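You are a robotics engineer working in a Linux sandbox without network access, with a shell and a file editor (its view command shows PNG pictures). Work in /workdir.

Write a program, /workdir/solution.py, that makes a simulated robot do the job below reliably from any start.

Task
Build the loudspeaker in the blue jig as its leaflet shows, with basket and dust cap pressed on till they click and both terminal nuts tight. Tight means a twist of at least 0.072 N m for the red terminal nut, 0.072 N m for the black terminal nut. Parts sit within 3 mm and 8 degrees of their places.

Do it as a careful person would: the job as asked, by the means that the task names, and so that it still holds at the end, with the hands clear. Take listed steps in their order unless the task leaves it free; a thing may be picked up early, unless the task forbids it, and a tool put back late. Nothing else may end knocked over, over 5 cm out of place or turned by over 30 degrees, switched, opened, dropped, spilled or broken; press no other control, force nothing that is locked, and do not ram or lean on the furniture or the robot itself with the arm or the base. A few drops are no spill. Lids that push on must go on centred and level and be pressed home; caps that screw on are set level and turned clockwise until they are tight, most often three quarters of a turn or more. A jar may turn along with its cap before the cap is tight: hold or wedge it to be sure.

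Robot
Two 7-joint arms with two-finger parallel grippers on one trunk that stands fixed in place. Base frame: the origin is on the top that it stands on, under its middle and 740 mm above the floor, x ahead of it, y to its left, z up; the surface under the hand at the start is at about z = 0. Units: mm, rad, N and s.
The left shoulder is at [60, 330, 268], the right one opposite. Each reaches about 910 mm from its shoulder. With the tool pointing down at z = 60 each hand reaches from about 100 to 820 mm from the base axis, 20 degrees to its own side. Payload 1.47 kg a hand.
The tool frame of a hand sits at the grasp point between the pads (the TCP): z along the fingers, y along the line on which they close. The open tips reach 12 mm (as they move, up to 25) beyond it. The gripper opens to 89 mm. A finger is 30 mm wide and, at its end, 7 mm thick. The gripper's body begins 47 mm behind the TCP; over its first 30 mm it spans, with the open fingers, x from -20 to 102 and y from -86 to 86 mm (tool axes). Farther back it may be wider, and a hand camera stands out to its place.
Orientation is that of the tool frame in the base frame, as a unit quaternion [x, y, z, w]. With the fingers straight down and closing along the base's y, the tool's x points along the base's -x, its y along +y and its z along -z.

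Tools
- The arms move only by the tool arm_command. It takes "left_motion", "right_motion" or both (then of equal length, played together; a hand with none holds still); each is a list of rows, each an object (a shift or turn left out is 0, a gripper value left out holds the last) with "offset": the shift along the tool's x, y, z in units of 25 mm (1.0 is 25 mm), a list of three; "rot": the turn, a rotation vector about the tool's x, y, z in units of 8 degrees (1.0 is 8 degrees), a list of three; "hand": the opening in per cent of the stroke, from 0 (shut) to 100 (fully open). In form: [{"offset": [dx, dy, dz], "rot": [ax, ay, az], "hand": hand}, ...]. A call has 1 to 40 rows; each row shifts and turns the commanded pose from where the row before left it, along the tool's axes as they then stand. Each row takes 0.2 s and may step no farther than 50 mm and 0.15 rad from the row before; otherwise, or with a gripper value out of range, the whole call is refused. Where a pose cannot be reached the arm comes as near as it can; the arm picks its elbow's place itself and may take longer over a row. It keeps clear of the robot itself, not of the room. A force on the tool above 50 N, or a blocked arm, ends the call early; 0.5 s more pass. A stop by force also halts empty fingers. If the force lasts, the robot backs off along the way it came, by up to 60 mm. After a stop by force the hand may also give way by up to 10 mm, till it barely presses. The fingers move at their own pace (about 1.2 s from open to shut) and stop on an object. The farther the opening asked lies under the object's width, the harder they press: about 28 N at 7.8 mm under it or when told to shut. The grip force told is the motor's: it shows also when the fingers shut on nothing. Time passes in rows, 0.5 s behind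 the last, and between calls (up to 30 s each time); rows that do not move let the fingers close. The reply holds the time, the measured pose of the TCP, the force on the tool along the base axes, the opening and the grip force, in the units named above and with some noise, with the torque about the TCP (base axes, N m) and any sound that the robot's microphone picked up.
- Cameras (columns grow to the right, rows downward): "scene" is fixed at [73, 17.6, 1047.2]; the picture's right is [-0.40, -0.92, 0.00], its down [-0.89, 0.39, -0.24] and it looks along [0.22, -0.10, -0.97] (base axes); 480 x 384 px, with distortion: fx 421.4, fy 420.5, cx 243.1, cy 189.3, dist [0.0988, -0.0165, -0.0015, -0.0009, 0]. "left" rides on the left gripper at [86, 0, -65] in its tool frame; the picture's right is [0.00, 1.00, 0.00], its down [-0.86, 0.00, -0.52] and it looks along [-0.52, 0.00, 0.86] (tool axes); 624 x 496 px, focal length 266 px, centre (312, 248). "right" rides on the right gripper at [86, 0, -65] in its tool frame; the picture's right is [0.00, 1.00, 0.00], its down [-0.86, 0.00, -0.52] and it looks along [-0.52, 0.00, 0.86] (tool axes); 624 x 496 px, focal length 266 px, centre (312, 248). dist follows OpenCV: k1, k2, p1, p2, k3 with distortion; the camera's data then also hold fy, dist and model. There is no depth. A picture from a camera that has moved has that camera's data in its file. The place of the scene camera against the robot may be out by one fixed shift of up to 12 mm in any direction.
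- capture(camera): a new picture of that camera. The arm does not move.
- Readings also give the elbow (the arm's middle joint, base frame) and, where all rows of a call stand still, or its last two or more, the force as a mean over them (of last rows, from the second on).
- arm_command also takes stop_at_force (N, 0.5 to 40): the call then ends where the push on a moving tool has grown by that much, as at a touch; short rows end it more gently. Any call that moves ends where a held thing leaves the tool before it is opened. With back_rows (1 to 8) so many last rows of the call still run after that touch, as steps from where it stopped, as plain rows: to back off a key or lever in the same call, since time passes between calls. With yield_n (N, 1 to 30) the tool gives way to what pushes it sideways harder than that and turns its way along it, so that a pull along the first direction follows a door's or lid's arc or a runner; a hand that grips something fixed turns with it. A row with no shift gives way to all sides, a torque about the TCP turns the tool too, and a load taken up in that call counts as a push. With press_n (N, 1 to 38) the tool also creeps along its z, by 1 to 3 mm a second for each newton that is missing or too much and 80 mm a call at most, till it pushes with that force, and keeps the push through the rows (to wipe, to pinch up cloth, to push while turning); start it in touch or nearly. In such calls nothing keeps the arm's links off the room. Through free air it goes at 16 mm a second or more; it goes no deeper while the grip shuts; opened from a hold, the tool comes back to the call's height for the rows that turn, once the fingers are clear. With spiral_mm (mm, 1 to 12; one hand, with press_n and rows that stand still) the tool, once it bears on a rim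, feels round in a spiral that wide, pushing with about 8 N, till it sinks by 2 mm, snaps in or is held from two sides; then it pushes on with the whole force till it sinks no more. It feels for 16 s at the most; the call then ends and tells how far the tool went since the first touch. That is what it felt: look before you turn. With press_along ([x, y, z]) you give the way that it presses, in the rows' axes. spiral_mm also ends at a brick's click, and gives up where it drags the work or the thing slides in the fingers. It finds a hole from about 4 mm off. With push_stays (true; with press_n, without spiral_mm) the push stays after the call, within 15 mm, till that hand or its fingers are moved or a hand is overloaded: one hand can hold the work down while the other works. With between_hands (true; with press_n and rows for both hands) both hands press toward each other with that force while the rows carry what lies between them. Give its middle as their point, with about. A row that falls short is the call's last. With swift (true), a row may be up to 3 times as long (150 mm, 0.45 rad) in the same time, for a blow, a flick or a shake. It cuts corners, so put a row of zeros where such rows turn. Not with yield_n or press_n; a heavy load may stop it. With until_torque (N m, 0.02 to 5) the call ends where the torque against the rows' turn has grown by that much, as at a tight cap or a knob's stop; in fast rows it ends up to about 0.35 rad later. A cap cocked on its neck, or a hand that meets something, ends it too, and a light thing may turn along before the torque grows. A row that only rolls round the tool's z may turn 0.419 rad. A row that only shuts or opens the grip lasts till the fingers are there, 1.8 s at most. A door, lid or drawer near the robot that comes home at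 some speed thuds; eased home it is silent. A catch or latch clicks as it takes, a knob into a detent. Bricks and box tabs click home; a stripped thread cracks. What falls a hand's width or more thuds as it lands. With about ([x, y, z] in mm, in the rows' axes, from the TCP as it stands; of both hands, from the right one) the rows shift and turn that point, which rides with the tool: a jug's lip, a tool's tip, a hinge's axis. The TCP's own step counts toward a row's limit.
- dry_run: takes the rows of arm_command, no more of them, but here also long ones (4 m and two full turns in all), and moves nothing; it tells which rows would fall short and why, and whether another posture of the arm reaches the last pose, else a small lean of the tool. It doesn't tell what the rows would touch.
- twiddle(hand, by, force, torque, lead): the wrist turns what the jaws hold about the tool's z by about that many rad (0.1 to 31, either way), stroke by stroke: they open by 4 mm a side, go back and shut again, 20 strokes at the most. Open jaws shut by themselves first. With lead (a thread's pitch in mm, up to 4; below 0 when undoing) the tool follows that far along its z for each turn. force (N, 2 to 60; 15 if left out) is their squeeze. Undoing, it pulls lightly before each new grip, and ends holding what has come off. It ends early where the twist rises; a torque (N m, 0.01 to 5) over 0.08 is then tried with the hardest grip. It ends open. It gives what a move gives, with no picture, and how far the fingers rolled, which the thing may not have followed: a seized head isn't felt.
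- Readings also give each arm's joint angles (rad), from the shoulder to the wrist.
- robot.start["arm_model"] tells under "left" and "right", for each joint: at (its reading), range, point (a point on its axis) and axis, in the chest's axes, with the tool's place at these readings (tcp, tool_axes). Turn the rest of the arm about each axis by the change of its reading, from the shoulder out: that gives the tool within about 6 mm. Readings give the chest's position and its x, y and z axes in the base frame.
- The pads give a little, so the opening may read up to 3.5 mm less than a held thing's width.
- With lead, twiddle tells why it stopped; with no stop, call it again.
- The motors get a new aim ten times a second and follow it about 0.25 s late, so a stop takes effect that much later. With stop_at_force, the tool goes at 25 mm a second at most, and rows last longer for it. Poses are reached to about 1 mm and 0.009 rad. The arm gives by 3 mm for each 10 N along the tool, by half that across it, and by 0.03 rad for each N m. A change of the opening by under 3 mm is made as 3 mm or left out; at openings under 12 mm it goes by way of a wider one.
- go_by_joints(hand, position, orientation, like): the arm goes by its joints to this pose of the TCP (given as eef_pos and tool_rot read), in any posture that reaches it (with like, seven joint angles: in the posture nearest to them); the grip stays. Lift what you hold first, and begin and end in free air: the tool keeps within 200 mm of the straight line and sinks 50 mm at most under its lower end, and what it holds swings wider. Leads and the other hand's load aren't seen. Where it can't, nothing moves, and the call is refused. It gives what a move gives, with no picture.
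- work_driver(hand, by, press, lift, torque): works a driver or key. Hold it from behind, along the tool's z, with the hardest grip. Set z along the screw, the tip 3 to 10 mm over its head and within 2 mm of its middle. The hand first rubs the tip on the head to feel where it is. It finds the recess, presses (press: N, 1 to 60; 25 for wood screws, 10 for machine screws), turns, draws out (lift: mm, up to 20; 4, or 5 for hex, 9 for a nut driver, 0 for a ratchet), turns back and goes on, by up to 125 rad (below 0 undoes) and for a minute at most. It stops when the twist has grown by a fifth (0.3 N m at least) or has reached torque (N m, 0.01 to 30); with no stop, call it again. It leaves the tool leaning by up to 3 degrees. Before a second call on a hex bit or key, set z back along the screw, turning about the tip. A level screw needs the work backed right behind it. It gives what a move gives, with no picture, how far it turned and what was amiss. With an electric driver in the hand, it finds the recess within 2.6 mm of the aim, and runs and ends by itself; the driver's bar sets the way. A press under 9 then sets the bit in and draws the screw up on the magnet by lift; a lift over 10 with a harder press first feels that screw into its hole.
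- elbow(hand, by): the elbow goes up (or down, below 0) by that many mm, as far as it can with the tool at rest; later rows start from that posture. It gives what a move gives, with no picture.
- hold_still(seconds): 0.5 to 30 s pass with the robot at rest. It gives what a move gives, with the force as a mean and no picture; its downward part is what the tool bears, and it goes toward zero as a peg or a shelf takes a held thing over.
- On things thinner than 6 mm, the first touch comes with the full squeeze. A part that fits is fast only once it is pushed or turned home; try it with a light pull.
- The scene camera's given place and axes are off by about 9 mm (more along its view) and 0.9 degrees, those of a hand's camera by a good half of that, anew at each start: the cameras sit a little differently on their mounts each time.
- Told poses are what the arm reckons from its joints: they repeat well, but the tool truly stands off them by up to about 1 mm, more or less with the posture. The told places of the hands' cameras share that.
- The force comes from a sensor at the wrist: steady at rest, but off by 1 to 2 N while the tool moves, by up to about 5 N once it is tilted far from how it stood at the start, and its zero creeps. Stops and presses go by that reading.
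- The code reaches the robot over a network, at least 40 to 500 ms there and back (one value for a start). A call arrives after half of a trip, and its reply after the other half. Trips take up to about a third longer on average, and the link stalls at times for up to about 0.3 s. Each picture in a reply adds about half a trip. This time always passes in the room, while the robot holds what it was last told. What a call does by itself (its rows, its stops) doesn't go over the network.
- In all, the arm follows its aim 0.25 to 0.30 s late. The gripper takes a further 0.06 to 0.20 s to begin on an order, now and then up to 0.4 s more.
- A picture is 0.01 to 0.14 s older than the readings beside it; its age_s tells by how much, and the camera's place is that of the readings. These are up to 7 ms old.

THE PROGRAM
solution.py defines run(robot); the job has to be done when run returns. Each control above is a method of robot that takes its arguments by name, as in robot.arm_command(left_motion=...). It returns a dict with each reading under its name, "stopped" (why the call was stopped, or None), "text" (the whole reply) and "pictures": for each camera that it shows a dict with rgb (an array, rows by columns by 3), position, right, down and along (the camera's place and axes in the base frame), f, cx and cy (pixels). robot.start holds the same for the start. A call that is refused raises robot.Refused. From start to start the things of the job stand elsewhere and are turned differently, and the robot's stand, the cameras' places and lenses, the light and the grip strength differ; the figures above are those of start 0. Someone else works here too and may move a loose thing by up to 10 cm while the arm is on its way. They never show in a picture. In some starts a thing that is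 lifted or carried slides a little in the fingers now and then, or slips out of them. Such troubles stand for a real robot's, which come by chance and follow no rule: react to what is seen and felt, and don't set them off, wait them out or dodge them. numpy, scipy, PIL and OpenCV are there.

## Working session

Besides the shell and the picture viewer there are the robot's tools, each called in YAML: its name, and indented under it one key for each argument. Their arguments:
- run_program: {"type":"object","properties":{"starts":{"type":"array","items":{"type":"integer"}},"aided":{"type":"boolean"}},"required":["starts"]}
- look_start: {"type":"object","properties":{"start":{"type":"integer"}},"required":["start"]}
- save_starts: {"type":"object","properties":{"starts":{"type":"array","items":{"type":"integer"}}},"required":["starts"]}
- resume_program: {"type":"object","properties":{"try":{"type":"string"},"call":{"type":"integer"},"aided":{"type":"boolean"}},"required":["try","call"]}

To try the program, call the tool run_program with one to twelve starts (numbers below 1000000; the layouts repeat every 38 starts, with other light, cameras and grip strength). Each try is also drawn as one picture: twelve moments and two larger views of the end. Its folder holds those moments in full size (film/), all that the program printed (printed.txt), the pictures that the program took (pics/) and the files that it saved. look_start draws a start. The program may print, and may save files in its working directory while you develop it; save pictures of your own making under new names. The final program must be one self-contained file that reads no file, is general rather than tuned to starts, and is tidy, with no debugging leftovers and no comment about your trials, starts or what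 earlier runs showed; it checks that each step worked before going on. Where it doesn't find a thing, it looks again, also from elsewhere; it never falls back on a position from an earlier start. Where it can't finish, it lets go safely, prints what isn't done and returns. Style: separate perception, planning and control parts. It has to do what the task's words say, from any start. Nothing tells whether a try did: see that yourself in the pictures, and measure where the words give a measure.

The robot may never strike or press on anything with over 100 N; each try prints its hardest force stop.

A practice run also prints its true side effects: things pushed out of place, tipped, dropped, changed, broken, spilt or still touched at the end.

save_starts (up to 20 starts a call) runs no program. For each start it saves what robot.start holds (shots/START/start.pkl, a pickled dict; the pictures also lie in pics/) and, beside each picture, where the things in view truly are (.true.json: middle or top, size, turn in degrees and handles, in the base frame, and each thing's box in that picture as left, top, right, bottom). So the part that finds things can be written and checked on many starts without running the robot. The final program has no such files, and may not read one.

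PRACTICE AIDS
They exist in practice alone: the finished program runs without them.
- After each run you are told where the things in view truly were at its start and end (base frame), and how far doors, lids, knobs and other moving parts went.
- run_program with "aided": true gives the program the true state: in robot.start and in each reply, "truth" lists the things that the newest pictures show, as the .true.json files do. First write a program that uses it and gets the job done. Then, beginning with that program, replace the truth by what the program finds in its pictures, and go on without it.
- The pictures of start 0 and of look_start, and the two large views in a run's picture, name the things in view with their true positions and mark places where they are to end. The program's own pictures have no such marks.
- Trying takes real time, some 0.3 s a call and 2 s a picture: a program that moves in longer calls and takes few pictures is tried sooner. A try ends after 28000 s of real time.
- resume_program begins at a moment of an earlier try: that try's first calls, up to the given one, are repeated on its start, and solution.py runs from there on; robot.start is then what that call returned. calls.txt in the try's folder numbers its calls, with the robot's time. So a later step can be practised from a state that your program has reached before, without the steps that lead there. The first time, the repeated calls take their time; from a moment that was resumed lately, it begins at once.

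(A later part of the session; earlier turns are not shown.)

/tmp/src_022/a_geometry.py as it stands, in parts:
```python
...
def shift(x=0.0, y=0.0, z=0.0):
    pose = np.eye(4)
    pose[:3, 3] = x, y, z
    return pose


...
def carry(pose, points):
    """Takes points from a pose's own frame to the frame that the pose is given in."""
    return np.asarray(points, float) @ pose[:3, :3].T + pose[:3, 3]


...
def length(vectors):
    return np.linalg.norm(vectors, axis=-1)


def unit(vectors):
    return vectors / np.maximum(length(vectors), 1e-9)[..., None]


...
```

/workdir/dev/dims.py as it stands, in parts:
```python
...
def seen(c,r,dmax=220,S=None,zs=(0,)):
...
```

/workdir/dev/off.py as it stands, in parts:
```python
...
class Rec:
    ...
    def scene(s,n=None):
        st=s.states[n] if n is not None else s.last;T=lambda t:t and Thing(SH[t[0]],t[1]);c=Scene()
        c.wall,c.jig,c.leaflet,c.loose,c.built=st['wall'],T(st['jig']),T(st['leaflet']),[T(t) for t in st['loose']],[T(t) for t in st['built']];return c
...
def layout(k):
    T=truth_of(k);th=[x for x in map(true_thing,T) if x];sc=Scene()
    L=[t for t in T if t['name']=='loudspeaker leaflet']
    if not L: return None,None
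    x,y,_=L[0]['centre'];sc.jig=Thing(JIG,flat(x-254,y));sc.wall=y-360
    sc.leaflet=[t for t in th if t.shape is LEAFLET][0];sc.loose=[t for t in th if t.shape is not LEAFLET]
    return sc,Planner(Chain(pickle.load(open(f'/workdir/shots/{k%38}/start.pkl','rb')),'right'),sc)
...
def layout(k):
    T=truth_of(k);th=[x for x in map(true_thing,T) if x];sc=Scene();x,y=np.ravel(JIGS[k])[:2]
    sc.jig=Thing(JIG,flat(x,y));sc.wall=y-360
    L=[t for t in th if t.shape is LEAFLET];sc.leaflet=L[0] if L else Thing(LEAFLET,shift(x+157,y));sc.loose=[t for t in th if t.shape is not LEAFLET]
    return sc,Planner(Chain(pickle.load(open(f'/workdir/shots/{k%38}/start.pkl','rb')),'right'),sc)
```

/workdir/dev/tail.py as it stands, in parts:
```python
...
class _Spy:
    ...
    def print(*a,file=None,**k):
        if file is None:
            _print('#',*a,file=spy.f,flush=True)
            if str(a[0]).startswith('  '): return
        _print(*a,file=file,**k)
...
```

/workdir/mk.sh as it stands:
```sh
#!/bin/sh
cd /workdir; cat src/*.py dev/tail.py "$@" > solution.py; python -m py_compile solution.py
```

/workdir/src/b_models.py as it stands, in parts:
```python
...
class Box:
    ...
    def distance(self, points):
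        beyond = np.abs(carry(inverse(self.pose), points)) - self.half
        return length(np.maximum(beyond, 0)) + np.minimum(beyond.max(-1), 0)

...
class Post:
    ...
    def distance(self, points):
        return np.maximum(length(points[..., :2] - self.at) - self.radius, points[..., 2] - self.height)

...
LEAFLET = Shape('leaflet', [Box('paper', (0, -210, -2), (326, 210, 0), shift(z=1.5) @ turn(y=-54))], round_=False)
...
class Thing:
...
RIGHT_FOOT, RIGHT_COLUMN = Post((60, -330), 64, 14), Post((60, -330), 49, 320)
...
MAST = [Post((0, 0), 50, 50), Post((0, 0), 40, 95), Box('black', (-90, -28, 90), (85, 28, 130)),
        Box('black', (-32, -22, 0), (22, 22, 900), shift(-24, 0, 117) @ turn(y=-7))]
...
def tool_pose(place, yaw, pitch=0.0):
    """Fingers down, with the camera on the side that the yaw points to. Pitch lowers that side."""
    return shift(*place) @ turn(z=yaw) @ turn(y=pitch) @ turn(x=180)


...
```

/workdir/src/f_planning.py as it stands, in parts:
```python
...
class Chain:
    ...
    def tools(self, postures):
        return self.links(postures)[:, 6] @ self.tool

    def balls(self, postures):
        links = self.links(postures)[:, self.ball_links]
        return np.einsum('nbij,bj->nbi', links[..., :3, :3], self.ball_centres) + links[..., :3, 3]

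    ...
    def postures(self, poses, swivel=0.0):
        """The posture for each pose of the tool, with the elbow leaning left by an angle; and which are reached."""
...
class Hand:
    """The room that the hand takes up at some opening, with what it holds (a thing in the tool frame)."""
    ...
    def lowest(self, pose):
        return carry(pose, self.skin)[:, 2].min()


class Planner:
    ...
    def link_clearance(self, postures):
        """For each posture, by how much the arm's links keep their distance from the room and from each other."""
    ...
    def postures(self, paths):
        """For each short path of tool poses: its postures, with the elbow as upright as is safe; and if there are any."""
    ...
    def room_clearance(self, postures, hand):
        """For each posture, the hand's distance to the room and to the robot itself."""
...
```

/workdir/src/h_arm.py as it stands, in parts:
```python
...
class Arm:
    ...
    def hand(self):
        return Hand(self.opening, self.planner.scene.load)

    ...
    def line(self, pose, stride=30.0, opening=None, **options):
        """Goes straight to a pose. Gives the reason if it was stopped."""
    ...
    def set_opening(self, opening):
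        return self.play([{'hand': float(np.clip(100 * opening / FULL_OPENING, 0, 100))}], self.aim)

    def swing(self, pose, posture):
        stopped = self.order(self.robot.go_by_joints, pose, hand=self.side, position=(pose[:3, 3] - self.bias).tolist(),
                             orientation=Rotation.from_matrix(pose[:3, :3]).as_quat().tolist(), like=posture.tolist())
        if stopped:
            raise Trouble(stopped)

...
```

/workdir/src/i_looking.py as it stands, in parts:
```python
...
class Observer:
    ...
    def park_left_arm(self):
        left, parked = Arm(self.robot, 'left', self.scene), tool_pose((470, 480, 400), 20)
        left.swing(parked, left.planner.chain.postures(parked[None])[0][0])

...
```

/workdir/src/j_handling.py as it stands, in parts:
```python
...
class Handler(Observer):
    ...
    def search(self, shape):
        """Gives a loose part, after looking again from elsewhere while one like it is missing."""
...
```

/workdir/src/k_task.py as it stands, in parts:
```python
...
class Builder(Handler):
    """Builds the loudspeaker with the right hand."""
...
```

View /workdir/runs/025_start39/film.png

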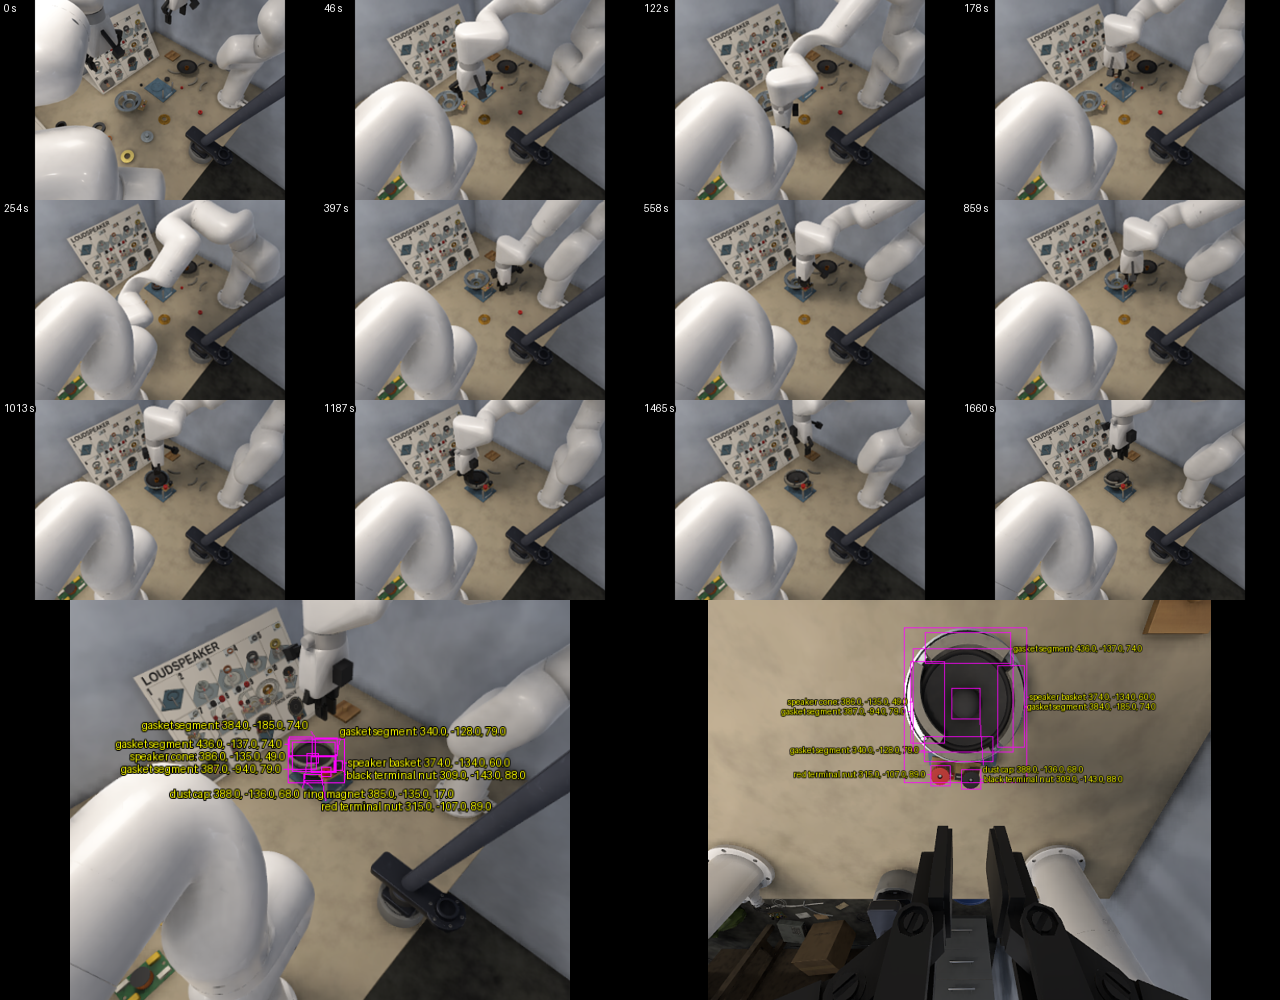

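```bash
cd /workdir && ./pr 025_start42 | sed -n '/--- basket/,$p'; echo; ./pr 025_start51 | sed -n '/--- red collar/,$p'
```

```text
--- basket 350.0 178
locate basket [0 -0.1 0.1 0 0 0.1] [404.1 198.2 -0.1] 0.79
down basket lean 0 18.5 True [0.2 0.3 -0.3 0.1 0 -0.4] 0.8
load 18.0 [-0.1 -0.1 0 0 0 -0.2] 0.77 [-0.1 -0.1 0 0.1 0 -0.2] 0.79
seat [0.8 0.4 -0.3 -0.2 0 0] [-0.5 0 2.8]
built basket [0.6 0.1 0.1 -0.1 -0.1 0.2] 0.76 True
press [0.3 0.6 -4.9] [-0.5 -0.5 1.3] 33.6 
press [0.4 0.2 -5] [0.2 -0.4 4.1] 33.6 
press [0.4 0.1 -5] [-0.3 0.6 6] 33.6 
press [0.7 0.5 -5.2] [-2.1 -1.8 11] 33.6 
press [0.6 0.6 -5.2] [-1.4 -0.3 12.2] 34.0 
press [0.5 0.5 -5.3] [-1.1 0 15.6] 34.0 
press [0.5 0.3 -5.4] [-1.6 -0.2 17.4] 34.4 
press [0.5 0.3 -5.7] [-2 -0.8 19.5] 34.4 
press [-0.2 0.4 -6.4] [-2.1 -1 22.2] 34.8 snap
built basket [0.1 -0.3 0.3 0 -0.1 0.3] 0.74 True
--- black collar 427.5 222
locate black collar [0.3 0.1 -0.2] [544.3 -451.3 -0.5] 0.89
down black collar lean 16 15 False [-0.4 -0.2 0.5 0 0.1 0] 0.85
load 14.8 [-0.6 0.1 0.2] 0.95 [-2.2 0 2 0.2 -0.4 -0.1] 0.93
aside [486 -310 29.] 0 [0.1 0.7 -0.5 0.1 -0.1 -0.3]
locate black collar [0.2 -0.4 -0.1] [486.2 -306.4 -0.1] 0.83
down black collar lean 0 15 True [0.1 0 -0.1 0.2 0 0.1] 0.91
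load 14.8 [-0.1 -0.3 0] 0.78 [-3.1 0.1 3.3 -0.8 0.7 0] 0.97
seat [0.5 0.1 -1.4 -0.1 0.1 0.3] [-0.1 -0.4 0]
basket [1 -0.4 28.6 -0.2 -0.1 0.6] 0.74
built black collar [0.4 0.5 0.7 0.4 -0.3 0] 0.88 True
--- red collar 513.6 267
locate red collar [0 -0.2 0.2] [378.1 15.7 -0.4] 0.92
down red collar lean 0 15 True [-0.2 0.3 0.1 -0.1 0 0] 0.94
load 14.8 [0 0.2 0] 0.87 [-0.7 0.2 0.8 -0.7 0.5 0] 0.87
seat [-0.3 -0.1 -0.9 0.1 0 -0.2] [-0.1 0.2 0.3]
basket [1.1 -0.2 28.3 0 0 0.1] 0.77
built red collar [0 -0.8 0.6 -1.4 -0.6 0] 0.9 True
--- red nut 557.4 291
locate red nut [0 0.4 -0.5] [559.6 -403.2 -0.3] 0.96
down red nut lean 0 20.5 True [-0.4 0.6 -0.1 0.1 -0.1 0.1] 0.84
load 20.8 [0.1 0.1 0] 0.53 [-3.2 0 3 -0.4 0.5 0] 0.97
The red nut has slid in the fingers.
load 20.8 [0 0 0 0 0 0.] 0.86 [-0.2 -0.1 0.1 0.7 -0.7 0] 0.88
seat [-0.2 0.3 -1.5 0.2 0.3 0.1] [-1.1 0 1.4]
basket [1.3 -0.2 28.6 -0.3 0.1 0.4] 0.71
built red nut [2.5 0 -0.1 -0.3 0.6 0] 0.39 False
basket [1.3 -0.2 28.5 -0.3 0.2 0.3] 0.73
built red nut [1.7 0.1 -1.6 0.8 0.9 0] 0.31 True
basket [1.3 -0.2 28.4 -0.2 0.2 0.2] 0.75
built red nut [-2.9 1.3 -0.3 -0.2 2 0] 0.25 False
Trouble: the red nut does not sit right.
found red nut [219 -175 13.] 134 0.74
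Moving the gasket segment out of the way.
locate gasket segment [-5.5 1.6 -0.1 0 0 -2.2] [210.7 -140.5 -0.2] 0.81
Trouble: the hand fell short.
found gasket segment [211 -141 0] 0 0.76
Moving the gasket segment out of the way.
locate gasket segment [-0.2 0.2 -0.2 0 0 -0.3] [210.9 -140.4 -0.3] 0.82
down gasket segment lean 0 10.5 False [0.1 0.5 -0.1 0 0.2 0.1] 0.0
load 10.0 [-0.7 0.4 0 0 0 -0.8] 0.9 [-1.2 0.7 0 0 0 -1.9] 0.0
aside [211 -35 28.] 0 [-0.1 0.2 -0.1 0.1 0.1 0.1]
flipped? 0.81 0.83
locate red nut [0.3 2.6 2.2 -20.4 -5.9 4.4] [218.8 -172.4 14.8] 0.81
locate red nut [-1.8 1.7 -0.3 -14.1 -13.1 -0.7] [217 -170.7 14.5] 0.97
locate red nut [-1.2 0.2 -1.4 -1.7 -7 0.1] [215.8 -170.5 13.1] 0.98
Trouble: it is not clear how the red nut lies.
locate red nut [0 0.3 0.3 -4.1 -2.1 0] [215.8 -170.2 13.4] 0.94
locate red nut [0 0.2 0.2 0 -0.4 0] [215.8 -170.1 13.6] 0.98
down red nut lean 50 20.5 False [-0.2 0.3 -0.6 -0.3 0 -0.2] 0.94
REFUSED go_by_joints it found no way there; nothing moved
Trouble: a move was refused: it found no way there; nothing moved.
REFUSED go_by_joints it found no way there; nothing moved
Trouble: a move was refused: it found no way there; nothing moved.
REFUSED go_by_joints it found no way there; nothing moved
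Trouble: a move was refused: it found no way there; nothing moved.
REFUSED go_by_joints it found no way there; nothing moved
Trouble: a move was refused: it found no way there; nothing moved.
REFUSED go_by_joints it found no way there; nothing moved
Trouble: a move was refused: it found no way there; nothing moved.
Giving up: too many tries failed.
Not done: red nut, black nut, spider, cone, dust cap, gasket segment, gasket segment, gasket segment, gasket segment

--- red collar 559.5 304
locate red collar [0 0.1 0.1] [316 -28.9 -0.1] 0.96
down red collar lean 0 15 True [-0.5 -0.3 -0.5 -0.1 0.1 0.3] 0.0
load 14.7 [-0.3 0.2 0] 0.93 [-1.8 0.1 1.6 0.1 -0.5 0] 0.95
seat [-0.1 0.1 -1.3 -0.1 0.2 0.2] [-0.1 -0.5 0.4]
basket [1 -1 28.4 -0.1 -0.1 -0.1] 0.78
built red collar [0.2 -0.1 0.3 0.9 0.1 0] 0.95 True
--- red nut 600.7 328
locate red nut [-0.1 -0.1 -0.1] [270.5 76 0] 1.0
down red nut lean 0 20.5 True [-0.1 -0.2 -0.2 -0.1 0.1 -0.1] 0.88
Trouble: stopped in row 6 (right hand): the held thing left the tool.
found red nut [174 16 -1.] 0 0.88
locate red nut [-0.5 0.3 -1.2] [173.5 15.8 -2] 0.99
down red nut lean 0 20.5 True [-0.4 -0.3 0.2 -0.2 0.2 0.2] 0.87
load 20.9 [0.3 0.2 0] 0.78 [-1.7 0.1 2.4 -0.1 1.1 0] 0.94
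seat [-0.3 -0.4 -2.3 -0.1 0.1 0] [-0.6 -0.4 0.4]
basket [1 -0.8 28.3 -0.2 -0.1 0] 0.77
built red nut [4.8 -0.4 0.7 -1.1 -0.2 0] 0.53 False
basket [1 -0.8 28.3 -0.1 0 0] 0.79
built red nut [-0.3 1.1 -2.6 -1.4 -0.5 0] 0.49 True
Trouble: the fingers missed the red nut.
Trouble: the fingers missed the red nut.
Trouble: the fingers missed the red nut.
Trouble: the fingers missed the red nut.
Trouble: the fingers missed the red nut.
Trouble: the fingers missed the red nut.
Trouble: the fingers missed the red nut.
Trouble: the fingers missed the red nut.
Giving up: too many tries failed.
Not done: red nut, black nut, spider, cone, dust cap, gasket segment, gasket segment, gasket segment, gasket segment
```

```bash
cd /workdir && for s in 44 50 57; do echo == $s; ./pr 025_start$s 130 | sed -n '/--- gasket/,$p' | sed 's/gasket segment//' | grep -v '^basket'; done
```

```text
== 44
---  1262.1 623
locate  [0 -0.2 0.2 0 0 -0.2] [173.2 -487.5 -0.3] 0.94
down  lean 0 10.5 True [-0.8 0 0.3 0 0.1 0] 0.97
load 9.7 [0 -0.2 0 0 0 -1.3] 0.97 [0 -0.2 0 0.3 0.2 -1.2] 0.94
seat [0.4 0.1 0.2] [-0.2 -0.6 1.5]
built  [0.6 -0.5 0.4 0.6 0.2 1.7] 0.86 True
---  1306.4 648
locate  [0.7 0.4 -0.6 0 0 -0.2] [417.7 -323.6 -0.7] 0.89
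down  lean 0 10.5 True [-0.2 0.1 0.3 0.1 0.1 0.2] 0.95
load 9.7 [0.2 -0.3 0 0 0 -1.3] 0.94 [0.3 -0.2 -0.6 0.4 -0.2 -1.2] 0.92
seat [0.3 0 -0.6 0.2 0 0.1] [-0.6 -0.8 2.2]
built  [-0.5 0.5 1.3 2.3 0.5 0.1] 0.88 True
---  1353.5 672
locate  [-0.3 0 -0.3 0 0 0.1] [255.6 -582.8 -0.9] 0.88
down  lean 0 10.5 True [0.1 -0.1 0.4 0.1 0.1 0.2] 0.89
load 12.0 [0.8 0 0 0 0 1.5] 0.94 [1 0 -0.1 0 0.3 1.5] 0.95
seat [0.1 -0.1 -0.2 0.1 0 0] [-0.5 -0.9 3.1]
built  [-1.2 -0.9 0.4 0.2 0.4 -1.3] 0.92 True
---  1393.3 696
locate  [0.4 -0.3 0.1 0 0 -0.4] [573.3 -674.2 -0.4] 0.9
down  lean 0 10.5 True [0 0.3 -0.1] 0.94
load 12.0 [0.1 0.2 0 0 0 -0.1] 0.96 [0 0.3 0.6 -0.2 0.4 -0.4] 0.96
seat [0.4 0.1 0.3 -0.2 0.1 0.2] [0 -1.4 2.1]
built  [0.6 -0.2 -0.1 -0.4 -0.4 0.3] 0.92 True
The loudspeaker is built.
== 50
---  967.3 561
found  [316 -530 0] 0 0.84
locate  [0.3 0 -0.6 0 0 0.1] [213.1 -467.1 -0.5] 0.8
down  lean 0 10.5 True [-0.4 0.4 -0.1 0 -0.1 -0.2] 0.08
Trouble: the  is not between the fingers.
found  [274 -451 0] 0 0.85
REFUSED go_by_joints it found no way there; nothing moved
locate  [1 -0.2 0.3 0 0 0.3] [72.9 -426.6 0] 0.81
Trouble: the hand fell short.
found  [73 -427 0] 0 0.87
locate  [0.5 0 -0.2 0 0 0.3] [190.7 -337.9 -0.5] 0.89
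down  lean 16 10.5 False [-0.3 -0.6 0.2 0.2 0 0.2] 0.89
REFUSED go_by_joints it found no way there; nothing moved
Trouble: a move was refused: it found no way there; nothing moved.
load 9.8 [-0.1 0.4 -0.1 0 0 -0.1] 0.97 [0 0.5 -0.5 -0.5 0.4 -0.2] 0.97
aside [328 -371 29.] 0 [0.4 -0.3 0.3 0.2 0 -0.2]
locate  [0.7 -0.3 -0.5 0 0 0.3] [330.7 -334.8 -0.5] 0.86
down  lean 0 10.5 True [-0.5 -0.2 0.5 0.2 0.1 -0.1] 0.96
load 9.8 [0.1 -0.2 0 0 0 -1.1] 0.97 [0.1 -0.2 -0.3 0.4 -0.2 -0.9] 0.96
seat [0 0 -0.4 -0.1 -0.1 0.3] [-0.7 -0.8 1.9]
built  [0.3 0 0.4 0.1 -0.2 1] 0.88 True
---  1161.7 676
locate  [0.2 -0.1 -0.1 0 0 -0.1] [315.7 -530.1 -0.2] 0.9
down  lean 25 10.5 False [0.1 0 -0.5 0 0.2 -0.2] 0.0
load 9.4 [0.3 -0.7 -0.1 0.7 0 1.5] 0.95 [-0.5 -0.8 0.6 0.7 -0.2 1.9] 0.95
aside [383 -418 29.] 0 [-0.1 0.2 -0.5 0.1 0 -0.1]
locate  [-0.9 0.5 -0.2 0 0 -2] [365.1 -454 -0.2] 0.87
down  lean 0 10.5 True [0.2 -0.2 0.3 -0.1 0 -0.1] 0.85
load 12.1 [0.5 0.2 0 0 0 -0.6] 0.93 [0.2 0.2 0.4 -0.2 -0.2 -0.8] 0.94
seat [0.1 0.4 0 0.4 0 -0.2] [-0.7 -0.8 2.8]
built  [-1.1 0.8 0.4 1.7 0.2 0.8] 0.96 True
---  1235.6 726
locate  [-0.2 -0.2 0 0 0 0.2] [273.6 -450.9 -0.3] 0.86
down  lean 0 10.5 True [-0.2 0.3 -0.6 0 0 0.1] 0.94
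load 12.1 [0.2 0.1 0 0 0 -0.1] 0.91 [0.2 0 0.3 -0.1 0.4 0.1] 0.89
seat [0.5 0.2 0.5 0.1 -0.2 0.1] [0 -0.9 2.6]
built  [-0.2 0.3 0.1 -0.1 -0.5 -0.3] 0.88 True
---  1276.8 753
Drawing the  into the open.
locate  [0 0.1 0 0 0 -0.3] [72.9 -426.5 -0.1] 0.77
drag [125 0.] [0.2 0 0.4 -0.1 -0.1 -0.2] [-0.3 -2.4 -1.8]
drag [13.5 0.1 0.5 -0.1 -0.1 -0.2] [-0.3 -2.2 -2] stopped in row 3 (right hand): the force on the tool changed by as much as was a
found  [86 -427 0] 0 0.82
locate  [0 0 0] [86 -427 -0.1] 0.8
Trouble: the hand fell short.
found  [86 -427 0.] 0 0.79
Trouble: there is no way to take the .
locate  [-0.1 -0.1 -0.1 0 0 -0.2] [85.9 -427.1 0] 0.86
Trouble: the hand fell short.
found  [86 -427 0.] 0 0.8
locate  [-0.3 0.1 -0.3 0 0 0.1] [85.8 -427.1 -0.3] 0.76
Trouble: the hand fell short.
found  [86 -427 0] 0 0.75
Drawing the  into the open.
locate  [-0.2 0.1 -0.1 0 0 -0.2] [85.9 -427.1 -0.1] 0.83
drag [125 0.] [0.2 -0.3 -0.6 0.3 -0.2 0] [-0.5 -2.2 -2.1]
drag [21.2 0.2 0.5 0.3 -0.2 0] [-0.4 -2.2 -2.2] stopped in row 3 (right hand): the force on the tool changed by as much as was ask
found  [105 -427 0.] 0 0.8
locate  [-1.3 -1.3 -0.1 0 0 1.9] [103.8 -428.3 0] 0.81
down  lean 42 10.5 False [0.2 0.5 -0.2 -0.2 -0.1 -0.1] 0.88
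load 9.4 [-0.5 0.3 -0.4 0.4 0 -0.4] 0.77 [-0.9 1 -2.3 -0.7 -1.5 0.5] 0.89
aside [324 -385 29.] 0 [-0.2 0.3 0.1 0.1 0.1 0]
locate  [0 2.8 -0.4 0 0 -0.8] [306 -427.7 -0.4] 0.84
down  lean 0 10.5 True [-0.5 -0.2 0.1 0.1 0.1 0.3] 0.93
load 12.1 [0 0 0 0 0 0.6] 0.93 [-0.2 0 0.3 0.2 -0.1 0.7] 0.93
seat [0.1 -0.4 -0.4 0 0.1 -0.3] [-0.6 -1.1 2.1]
built  [-0.4 -0.1 0.1 0.3 0 -0.6] 0.86 True
The loudspeaker is built.
== 57
---  1087.7 574
locate  [-0.2 0.3 0.3 0 0 -0.2] [159.4 -459.1 -0.1] 0.9
down  lean 8 10.5 False [0.2 1 0.9 0 -0.2 0.1] 0.87
load 10.4 [0.6 -0.6 0.1 0.2 0 -1.2] 0.49 [1.3 -2.4 -0.1 0.7 -0.2 -4] 0.97
The  has slid in the fingers.
load 10.4 [0 0 0] 0.96 [0 0 0 0.1 0.1 0] 0.96
aside [265 -550 28.] 0 [0.5 0.4 0.1 -0.1 -0.3 0.3]
locate  [0.2 0.4 0 0 0 0.3] [234.2 -533.6 0] 0.93
down  lean 0 10.5 True [0.6 -0.2 0.5 0.1 -0.1 -0.2] 0.86
load 9.6 [-0.3 0.3 0 0 0 1] 0.98 [-0.2 0.3 -0.2 -0.2 -0.4 1] 0.95
seat [0 0.2 0.1 0 0.1 -0.2] [-2.1 0.1 3.7]
built  [0.5 0.2 0.8 0.8 -1.1 -0.4] 0.92 True
---  1168.4 620
locate  [2.5 -1.6 -0.4 0 0 -3.5] [382.2 -698.3 0.1] 0.82
down  lean 0 10.5 True [0.2 0.3 -0.5 0 -0.1 0.3] 0.8
load 11.6 [0.3 -0.1 0 0 0 -0.2] 0.77 [-3.5 -0.1 0 0.5 0.2 -4.2] 0.96
seat [-0.3 0.5 1.8 0 0.2 -0.1] [-0.1 -0.3 0.4]
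spiral [-3.1 2.5 -3.1 0.2 -0.3 -1] [-1.4 2.1 7.2] None
built  [-3 0.5 -0.2 0.1 0.2 2.5] 0.89 False
built  [-3 0.6 -0.2 0.3 0.3 2.4] 0.91 False
built  [-3.1 0.6 -0.2 0.1 0.1 2.5] 0.9 False
Trouble: the  does not sit right.
found  [380 -378 69.] 0 0.87
locate  [-0.6 0.8 0.8 4.2 -0.6 0.9] [379.7 -377.4 69.5] 0.92
locate  [0.3 0 0.6 -3.8 -2.3 0.9] [379.9 -377.4 70.1] 0.86
locate  [0 0 -0.4 3.1 1.6 -0.6] [379.9 -377.4 69.7] 0.91
down  lean 0 10.5 True [-0.1 -0.5 0 0 -0.2 0.2] 0.93
load 12.0 [1 -0.1 0 0 0 1.1] 0.96 [0.6 0.4 0.6 -3.3 -1 0.8] 0.96
seat [0.6 0.5 0.9 -0.1 -0.1 0.1] [-1.2 -0.4 1.3]
built  [0.6 0.1 0.3 0.8 0.1 -0.7] 0.9 True
---  1331.4 714
locate  [-1.7 0 0.1 0 0 -0.3] [260.7 -718.3 0.5] 0.94
down  lean 0 10.5 True [0.5 0.4 -0.4] 0.95
load 12.0 [0 -0.1 0 0 0 -0.6] 0.93 [-0.1 -0.1 0.5 -0.1 0.1 -0.3] 0.95
seat [0.3 -0.2 0.5 0 0 0.3] [-0.1 -0.5 2.3]
built  [-0.3 0 0.6 0.1 -0.8 0.5] 0.93 True
---  1382.4 744
locate  [-1 0 -0.4 0 0 0.2] [187.1 -720.7 0.1] 0.92
down  lean 0 10.5 True [-0.2 0.1 -0.6 0 0.3 -0.1] 0.95
load 12.0 [0.2 -0.2 0 0 0 0.4] 0.94 [-0.1 -0.2 0.4 0.4 -0.1 0.6] 0.96
seat [0.5 -0.4 -0.2 0.2 0.1 0.1] [-1.4 -0.1 3.5]
built  [0.2 -0.4 -0.1 -0.1 -0.4 -0.1] 0.93 True
The loudspeaker is built.
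```

```bash
cd /workdir && grep -n -B3 '^REFUSED' runs/025_start42/log.txt | cut -c1-330 | head -12; echo; grep -B2 '^REFUSED' runs/025_start50/log.txt | cut -c1-330; echo; grep -h -B3 'fell short' runs/025_start42/log.txt runs/025_start50/log.txt | grep -v '^#' | cut -c1-520
```

```text
546-#   down red nut lean 50 20.5 False [-0.2  0.3 -0.6 -0.3  0.  -0.2] 0.94
547-434 arm_command {'right_motion': (1, {'hand': 0.0})} -> 832.4 [212.3, -162.6, 29.2] [0.3, 0.0, -0.2] [-0.03, 0.01, -0.04] 20.4 28.0 [2.08, 0.386, -0.749, 2.541, -0.276, 1.114, 2.738] ["right joints allow a turn about the tool's z of: [0.698, -5.934]"]
548-435 arm_command {'right_motion': (9, {'offset': [0.079, -0.003, -0.536], 'rot': [0.0, 0.0, 0.0]})} -> 835.1 [184.4, -81.8, 116.3] [0.1, -0.3, -0.3] [0.0, 0.0, -0.02] 20.4 28.4 [2.161, 0.297, -0.747, 2.258, -0.243, 1.491, 2.723] ["right joints allow a turn about the tool's z of: [0.698, -5.934]"]
549:REFUSED go_by_joints {'hand': 'right', 'position': [180.05, -57.75, 117.6], 'like': [1.39, 0.14, 0.0, 2.26, -0.3, 1.43, -0.3]} it found no way there; nothing moved
550-#   REFUSED go_by_joints it found no way there; nothing moved
551-# Trouble: a move was refused: it found no way there; nothing moved.
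552-436 arm_command {'right_motion': (2, {'offset': [0.399, -0.008, -0.301], 'rot': [0.0, 0.0, 0.0]})} -> 839.1 [183.8, -81.3, 141.5] [0.3, 0.1, -0.4] [-0.05, 0.02, -0.05] 20.4 28.1 [2.173, 0.227, -0.756, 2.241, -0.276, 1.564, 2.735] ["right joints allow a turn about the tool's z of: [0.349, -5.76]"]
553:REFUSED go_by_joints {'hand': 'right', 'position': [180.05, -57.75, 117.6], 'like': [1.39, 0.14, 0.0, 2.26, -0.3, 1.43, -0.3]} it found no way there; nothing moved
554-#   REFUSED go_by_joints it found no way there; nothing moved
555-# Trouble: a move was refused: it found no way there; nothing moved.
556-437 arm_command {'right_motion': (2, {'offset': [0.399, -0.008, -0.301], 'rot': [0.0, 0.0, 0.0]})} -> 842.9 [184.0, -82.0, 166.7] [0.3, 0.1, -0.5] [-0.06, 0.01, -0.05] 20.4 28.0 [2.18, 0.162, -0.756, 2.22, -0.307, 1.641, 2.745] ["right joints allow a turn about the tool's z of: [0.698, -5.76]"]
557:REFUSED go_by_joints {'hand': 'right', 'position': [180.05, -57.75, 117.6], 'like': [1.39, 0.14, 0.0, 2.26, -0.3, 1.43, -0.3]} it found no way there; nothing moved

612 arm_command {'right_motion': (1, {'hand': 26.434})} -> 1051.0 [153.6, -398.1, 300.9] [0.3, -0.7, -0.1] [0.11, 0.05, -0.02] 23.8 0.1 [-0.529, -1.339, -0.038, 2.655, -0.037, 1.824, -2.904] ["right joints allow a turn about the tool's z of: [1.047, -2.269]"]
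613 go_by_joints {'hand': 'right', 'position': [179.3, -388.58, 372.48], 'like': [-0.46, -1.14, 0.0, 2.39, -0.0, 1.89, 0.06]} -> 1056.2 [179.2, -388.6, 372.5] [0.3, -0.5, -0.4] [0.07, 0.06, -0.03] 23.8 0.0 [-0.447, -1.138, 0.0, 2.389, -0.005, 1.89, 0.077] []
REFUSED go_by_joints {'hand': 'right', 'position': [106.33, -443.97, 202.48], 'like': [-0.58, -1.59, -0.35, 2.96, -0.36, 1.76, -0.12]} it found no way there; nothing moved
--
643 arm_command {'right_motion': (1, {'hand': 0.0})} -> 1103.1 [226.7, -335.0, 29.2] [-0.1, -1.3, -0.2] [0.17, 0.08, -0.09] 10.1 27.9 [-0.539, -0.438, 0.613, 3.049, 0.414, 0.789, 2.944] ["right joints allow a turn about the tool's z of: [0.0, -6.283]"]
644 arm_command {'right_motion': (7, {'offset': [0.002, 0.002, -0.53], 'rot': [0.0, 0.0, 0.0]})} -> 1105.0 [251.7, -337.9, 117.3] [0.0, -1.3, -1.3] [0.19, 0.08, -0.08] 10.1 27.7 [-0.552, -0.682, 0.506, 2.873, 0.326, 1.197, 2.936] ["right joints allow a turn about the tool's z of: [1.047, -6.283]"]
REFUSED go_by_joints {'hand': 'right', 'position': [327.09, -370.26, 117.69], 'like': [-0.33, -0.53, 0.0, 2.88, 0.38, 0.83, -1.88]} it found no way there; nothing moved

362 arm_command {'right_motion': (3, {'offset': [0.047, 0.023, 1.128], 'rot': [-0.0, -0.0, 0.09]}), 'stop_at_force': 5.0} -> 691.9 [244.3, -121.3, 35.9] [0.3, 0.0, 0.1] [0.01, 0.04, 0.0] 24.0 0.0 [-0.243, -0.487, 1.295, 2.866, 0.89, 0.616, 3.03] ["right hand out of reach, approached as far as the arm can: row 3 (row 3: the arm would meet the robot's body; short by 7.0 mm and 0.0 rad)", "right joints allow a turn about the tool's z of: [0.0, -6.283]"]
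363 arm_command {'right_motion': (1, {'offset': [0.002, 0.009, 0.276], 'rot': [-0.005, 0.028, 0.042]}), 'stop_at_force': 5.0} -> 693.0 [244.4, -121.3, 36.1] [0.1, 0.0, 0.2] [0.02, 0.01, 0.0] 24.0 0.1 [-0.243, -0.489, 1.295, 2.866, 0.89, 0.616, 3.03] ["right hand out of reach, approached as far as the arm can: row 1 (row 1: the arm would meet the robot's body; short by 7.0 mm and 0.0 rad)", "right joints allow a turn about the tool's z of: [0.0, -6.283]"]
--
622 arm_command {'right_motion': (4, {'offset': [-0.013, 0.002, 1.089], 'rot': [0.007, -0.0, -0.006]}), 'stop_at_force': 5.0} -> 1070.8 [144.4, -401.3, 49.4] [-0.3, -3.1, -1.8] [0.25, 0.19, -0.37] 23.8 0.0 [-1.375, -0.209, 1.306, 2.873, -0.099, 1.152, 2.84] ["right hand out of reach, approached as far as the arm can: row 3 (row 3: the arm would meet the robot's body; short by 5.0 mm and 0.0 rad)", "right joints allow a turn about the tool's z of: [0.0, 0.0]"]
623 arm_command {'right_motion': (2, {'offset': [-0.01, 0.006, 0.638], 'rot': [-0.001, 0.0, -0.006]}), 'stop_at_force': 5.0} -> 1071.6 [144.4, -401.2, 49.4] [-0.2, -3.0, -1.7] [0.25, 0.18, -0.36] 23.8 0.1 [-1.375, -0.209, 1.306, 2.873, -0.099, 1.152, 2.84] ["right hand out of reach, approached as far as the arm can: row 1 (row 1: the arm would meet the robot's body; short by 16.0 mm and 0.0 rad)", "right joints allow a turn about the tool's z of: [0.0, 0.0]"]
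--
782 arm_command {'right_motion': (4, {'offset': [-0.001, 0.0, 1.061], 'rot': [0.0, -0.0, 0.0]}), 'stop_at_force': 5.0} -> 1333.7 [140.3, -404.2, 53.3] [-0.2, -2.2, -1.0] [0.25, 0.07, -0.2] 22.6 0.0 [-0.202, -0.475, -0.044, 3.075, -0.312, 1.105, -0.251] ["right hand out of reach, approached as far as the arm can: row 4 (row 4: the arm would meet the robot's body; short by 27.0 mm and 0.0 rad)", "right joints allow a turn about the tool's z of: [1.92, 0.0]"]
783 arm_command {'right_motion': (1, {'offset': [0.005, 0.009, 1.1], 'rot': [0.004, 0.012, 0.005]}), 'stop_at_force': 5.0} -> 1334.4 [140.4, -404.2, 53.3] [-0.5, -2.3, -1.0] [0.26, 0.04, -0.21] 22.6 0.0 [-0.202, -0.475, -0.044, 3.075, -0.312, 1.105, -0.251] ["right hand out of reach, approached as far as the arm can: row 1 (row 1: the arm would meet the robot's body; short by 28.0 mm and 0.0 rad)", "right joints allow a turn about the tool's z of: [1.92, 0.0]"]
--
800 arm_command {'right_motion': (4, {'offset': [-0.004, 0.002, 1.057], 'rot': [-0.004, -0.0, 0.006]}), 'stop_at_force': 5.0} -> 1391.1 [139.8, -404.3, 52.6] [-0.6, -2.2, -1.6] [0.23, 0.07, -0.21] 23.8 0.2 [-0.236, -0.478, -0.002, 3.081, -0.293, 1.096, 2.876] ["right hand out of reach, approached as far as the arm can: row 4 (row 4: the arm would meet the robot's body; short by 26.0 mm and 0.0 rad)", "right joints allow a turn about the tool's z of: [0.0, 0.0]"]
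801 arm_command {'right_motion': (1, {'offset': [-0.024, -0.001, 1.052], 'rot': [-0.034, 0.018, 0.018]}), 'stop_at_force': 5.0} -> 1391.9 [139.9, -404.3, 52.7] [-0.4, -2.3, -1.3] [0.26, 0.07, -0.22] 23.8 0.0 [-0.236, -0.478, 0.0, 3.081, -0.293, 1.096, 2.876] ["right hand out of reach, approached as far as the arm can: row 1 (row 1: the arm would meet the robot's body; short by 26.0 mm and 0.0 rad)", "right joints allow a turn about the tool's z of: [0.0, 0.0]"]
--
818 arm_command {'right_motion': (4, {'offset': [0.001, -0.003, 1.063], 'rot': [-0.001, 0.0, -0.001]}), 'stop_at_force': 5.0} -> 1419.5 [140.3, -404.5, 53.0] [-0.6, -2.4, -1.1] [0.28, 0.04, -0.22] 23.0 0.0 [-0.202, -0.476, -0.044, 3.077, -0.314, 1.103, -0.248] ["right hand out of reach, approached as far as the arm can: row 4 (row 4: the arm would meet the robot's body; short by 27.0 mm and 0.0 rad)", "right joints allow a turn about the tool's z of: [1.92, 0.0]"]
819 arm_command {'right_motion': (1, {'offset': [0.002, -0.002, 1.102], 'rot': [0.011, -0.003, -0.027]}), 'stop_at_force': 5.0} -> 1420.2 [140.4, -404.5, 53.1] [-0.7, -2.2, -1.2] [0.25, 0.03, -0.2] 23.0 0.1 [-0.201, -0.476, -0.044, 3.077, -0.314, 1.103, -0.248] ["right hand out of reach, approached as far as the arm can: row 1 (row 1: the arm would meet the robot's body; short by 28.0 mm and 0.0 rad)", "right joints allow a turn about the tool's z of: [1.92, 0.0]"]
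```

```bash
cd /workdir && cat > /tmp/b.py <<'E'
exec(open('/workdir/dev/off.py').read())
sc,pl=layout(1);ch=pl.chain;seen=[]
for f in sorted(glob.glob('runs/*/log.txt')):
    for l in open(f):
        if 'would meet' in l:
            m=re.findall(r'\[([-0-9., ]+)\]',l);q=[eval(x) for x in m if x.count(',')==6]
            if not q: continue
            q=np.array(q[-1])
            if any(length(q-s)<.1 for s in seen): continue
            seen.append(q);b=ch.balls(q[None])[0];r=ch.ball_radii
            D=length(b[:,None]-b)-r-r[:,None];D[ch.ball_links[:,None]-ch.ball_links<3]=999;i=np.unravel_index(D.argmin(),D.shape)
            c=RIGHT_COLUMN.distance(b[8:])-r[8:];M=np.array([x.distance(b)-r for x in MAST]);sk=carry(ch.tools(q[None])[0],Hand(24).skin)
            print(f[5:17],q,re.search('would meet [a-z\' ]*',l)[0][11:],'pair',*i,D.min().round(),'col',c.argmin()+8,c.min().round(),'mast',*np.unravel_index(M.argmin(),M.shape),M.min().round(),'hand',RIGHT_COLUMN.distance(sk).min().round(),min(x.distance(sk).min() for x in MAST).round())
print(ch.low,ch.high)
E
python /tmp/b.py; grep -h '^REFUSED' runs/02*/log.txt | sort -u | cut -c 39-140
```

```text
025_start42/ [-0.24 -0.49  1.29  2.87  0.89  0.62  3.03] the robot's body pair 12 2 5.0 col 12 61.0 mast 3 10 127.0 hand 128.0 121.0
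025_start50/ [-1.38 -0.21  1.31  2.87 -0.1   1.15  2.84] the robot's body pair 11 2 20.0 col 10 72.0 mast 3 6 223.0 hand 28.0 313.0
025_start50/ [-0.2  -0.47 -0.04  3.08 -0.31  1.1  -0.25] the robot's body pair 14 0 52.0 col 11 38.0 mast 0 1 160.0 hand 20.0 315.0
025_start50/ [-0.24 -0.48 -0.    3.08 -0.29  1.1   2.88] the robot's body pair 14 0 50.0 col 11 38.0 mast 0 1 160.0 hand 20.0 315.0
[-3.02 -1.99 -3.02 -0.02 -3.02 -1.63 -3.02] [3.02 2.03 3.02 3.13 3.02 3.08 3.02]
 'position': [106.33, -443.97, 202.48], 'like': [-0.58, -1.59, -0.35, 2.96, -0.36, 1.76, -0.12]} it fo
 'position': [172.33, -167.69, 100.33], 'like': [0.27, -1.18, 0.87, 3.06, 0.85, 1.24, 1.91]} it found 
 'position': [176.28, -164.13, 99.62], 'like': [0.25, -1.15, 0.88, 3.04, 0.85, 1.22, 0.85]} it found n
 'position': [176.33, -166.85, 100.33], 'like': [0.25, -1.17, 0.88, 3.05, 0.85, 1.23, 2.42]} it found 
 'position': [177.55, -160.24, 99.62], 'like': [0.24, -1.13, 0.9, 3.03, 0.86, 1.2, 1.38]} it found no 
 'position': [180.05, -57.75, 117.6], 'like': [1.39, 0.14, 0.0, 2.26, -0.3, 1.43, -0.3]} it found no w
 'position': [180.22, -168.11, 100.33], 'like': [0.22, -1.16, 0.88, 3.05, 0.85, 1.22, 2.92]} it found 
 'position': [182.95, -171.16, 100.33], 'like': [0.21, -1.16, 0.88, 3.05, 0.85, 1.22, -2.86]} it found
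 'position': [191.21, -160.97, 99.62], 'like': [0.15, -1.1, 0.92, 3.01, 0.87, 1.18, -2.88]} it found n
 'position': [192.06, -164.97, 99.62], 'like': [0.15, -1.11, 0.91, 3.02, 0.87, 1.19, -2.36]} it found 
 'position': [327.09, -370.26, 117.69], 'like': [-0.33, -0.53, 0.0, 2.88, 0.38, 0.83, -1.88]} it found
 'position': [597.36, 63.49, 303.09], 'like': [0.63, 0.95, -0.0, 0.4, -0.0, 1.79, -0.68]} it found no 
```

```bash
cd /workdir && cat > dev/x3.py <<'E'


def experiment(robot):
    b=Builder(robot);b.park_left_arm();arm=b.arm;pl=b.planner;b.scene.wall=-790;b.scene.leaflet=Thing(LEAFLET,shift(530,-435))
    rnd=np.random.default_rng(int(abs(robot.start['right_eef_pos'][0]*10+robot.start['right_eef_pos'][1]*7)));data=[];arm.set_opening(24);hand=Hand(24)
    while len(data)<170:
        P=np.array([tool_pose(rnd.uniform((20,-580,115),(330,60,260)),rnd.uniform(0,360),rnd.uniform(-55,45)*(rnd.random()<.8)) for _ in range(20)])
        Q,ok=pl.chain.postures(P,rnd.choice([0,0,15,30,45,60,-20]))
        ok&=(pl.link_clearance(Q)>0)&(pl.room_clearance(Q,hand)>12)&np.array([hand.lowest(p)>88 for p in P])
        if not ok.any(): continue
        p,q=P[ok][0],Q[ok][0];q0=arm.posture
        route=pl.route(q0,q,hand)
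        if not route: continue
        try:
            for stop,post in zip(pl.chain.tools(np.array(route)),route):
                q0=arm.posture;arm.swing(stop,post)
        except Trouble as t:
            data.append(('refused',q0,post,str(t)));continue
        q1=arm.posture;tgt=RIGHT_COLUMN.at if p[1,3]<-200+100*rnd.random() else np.zeros(2);d=tgt-p[:2,3]
        arm.line(shift(*unit(d)*min(length(d),200))@arm.aim,12,stop_at_force=12)
        data.append(('moved',q1,arm.posture,arm.reply['text'],q))
        arm.aim=arm.pose;arm.line(p)
        arm.aim=arm.pose
    _pk.dump(data,open('self.pkl','wb'))
E
./mk.sh dev/x3.py
```

```text
(no output)
```

run_program:
  starts: [19,10]
  aided: true

```text
start 19: the program ran to its end; ended at 2150 s after 722 calls; force stops 0; side effects: none; picture: runs/026_start19/film.png
truly, at the start (base frame, mm): pole plate middle [476.0, -373.0, 11.0], turned 129.0 degrees; copper ring middle [242.0, -185.0, 3.0], turned -52.0 degrees; ring magnet middle [200.0, -287.0, 6.0], turned -158.0 degrees; red terminal collar middle [479.0, -541.0, 4.0], turned -93.0 degrees; black terminal collar middle [378.0, -642.0, 4.0], turned -137.0 degrees; yellow spider middle [358.0, -581.0, 4.0], turned 6.0 degrees; speaker cone middle [162.0, -557.0, 24.0], turned -118.0 degrees; gasket segment middle [377.0, -704.0, 5.0], turned -15.0 degrees; gasket segment middle [267.0, -720.0, 5.0], turned 84.0 degrees; gasket segment middle [163.0, -455.0, 5.0], turned 145.0 degrees; gasket segment middle [193.0, -719.0, 5.0], turned 115.0 degrees; speaker basket middle [417.0, -108.0, 29.0], turned 87.0 degrees; red terminal nut middle [361.0, -256.0, 6.0], turned -157.0 degrees; black terminal nut middle [289.0, -274.0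, 6.0], turned -113.0 degrees; dust cap middle [379.0, -320.0, 7.0], turned -151.0 degrees; dome tweeter middle [430.0, 15.0, 14.0], turned -90.0 degrees
truly, at the end (base frame, mm): pole plate middle [476.0, -373.0, 11.0], turned 129.0 degrees; copper ring middle [242.0, -185.0, 3.0], turned -52.0 degrees; ring magnet middle [200.0, -287.0, 6.0], turned -158.0 degrees; top plate middle [68.0, -194.0, 6.0], turned -25.0 degrees; red terminal collar middle [479.0, -541.0, 4.0], turned -93.0 degrees; black terminal collar middle [378.0, -642.0, 4.0], turned -137.0 degrees; yellow spider middle [358.0, -581.0, 4.0], turned 6.0 degrees; speaker cone middle [162.0, -557.0, 24.0], turned -118.0 degrees; gasket segment middle [377.0, -704.0, 5.0], turned -15.0 degrees; gasket segment middle [267.0, -720.0, 5.0], turned 84.0 degrees; gasket segment middle [163.0, -455.0, 5.0], turned 145.0 degrees; gasket segment middle [193.0, -719.0, 5.0], turned 115.0 degrees; speaker basket middle [417.0, -108.0, 29.0], turned 87.0 degrees; red terminal nut middle [361.0, -256.0, 6.0], turned -157.0 degrees; black terminal nut middle [289.0, -274.0, 6.0], turned -113.0 degrees; dust cap middle [379.0, -320.0, 7.0], turned -151.0 degrees
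cpu 11

start 10: the program ran to its end; ended at 2112 s after 740 calls; force stops 0; side effects: none; picture: runs/026_start10/film.png
truly, at the start (base frame, mm): pole plate middle [253.0, -250.0, 11.0], turned 116.0 degrees; copper ring middle [286.0, -344.0, 3.0], turned -87.0 degrees; ring magnet middle [353.0, -280.0, 6.0], turned 99.0 degrees; top plate middle [146.0, -222.0, 6.0], turned 33.0 degrees; red terminal collar middle [434.0, -266.0, 4.0], turned 34.0 degrees; black terminal collar middle [345.0, -773.0, 4.0], turned 97.0 degrees; yellow spider middle [445.0, -587.0, 4.0], turned -148.0 degrees; speaker cone middle [328.0, -693.0, 33.0], turned 118.0 degrees; gasket segment middle [134.0, -456.0, 5.0], turned -26.0 degrees; gasket segment middle [114.0, -678.0, 5.0], turned -161.0 degrees; gasket segment middle [323.0, -688.0, 5.0], turned -92.0 degrees; gasket segment middle [538.0, -755.0, 5.0], turned 168.0 degrees; speaker basket middle [397.0, -100.0, 29.0], turned 89.0 degrees; red terminal nut middle [104.0, -547.0, 6.0], turned -134.0 degrees; black terminal nut middle [238.0, -397.0, 6.0], turned 103.0 degrees; dust cap middle [501.0, -458.0, 7.0], turned -101.0 degrees
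truly, at the end (base frame, mm): pole plate middle [253.0, -250.0, 11.0], turned 116.0 degrees; copper ring middle [286.0, -344.0, 3.0], turned -87.0 degrees; ring magnet middle [353.0, -280.0, 6.0], turned 99.0 degrees; top plate middle [146.0, -222.0, 6.0], turned 33.0 degrees; red terminal collar middle [434.0, -266.0, 4.0], turned 34.0 degrees; yellow spider middle [445.0, -587.0, 4.0], turned -148.0 degrees; speaker cone middle [328.0, -693.0, 33.0], turned 118.0 degrees; gasket segment middle [114.0, -678.0, 5.0], turned -161.0 degrees; gasket segment middle [538.0, -755.0, 5.0], turned 168.0 degrees; speaker basket middle [397.0, -100.0, 29.0], turned 89.0 degrees; black terminal nut middle [238.0, -397.0, 6.0], turned 103.0 degrees; dust cap middle [501.0, -458.0, 7.0], turned -101.0 degrees; orange washer middle [250.0, 5.0, 3.0], turned -90.0 degrees; orange washer middle [250.0, 50.0, 3.0], turned -90.0 degrees; orange washer middle [290.0, 5.0, 3.0], turned -90.0 degrees; orange washer middle [290.0, 50.0, 3.0], turned -90.0 degrees
cpu 9
```

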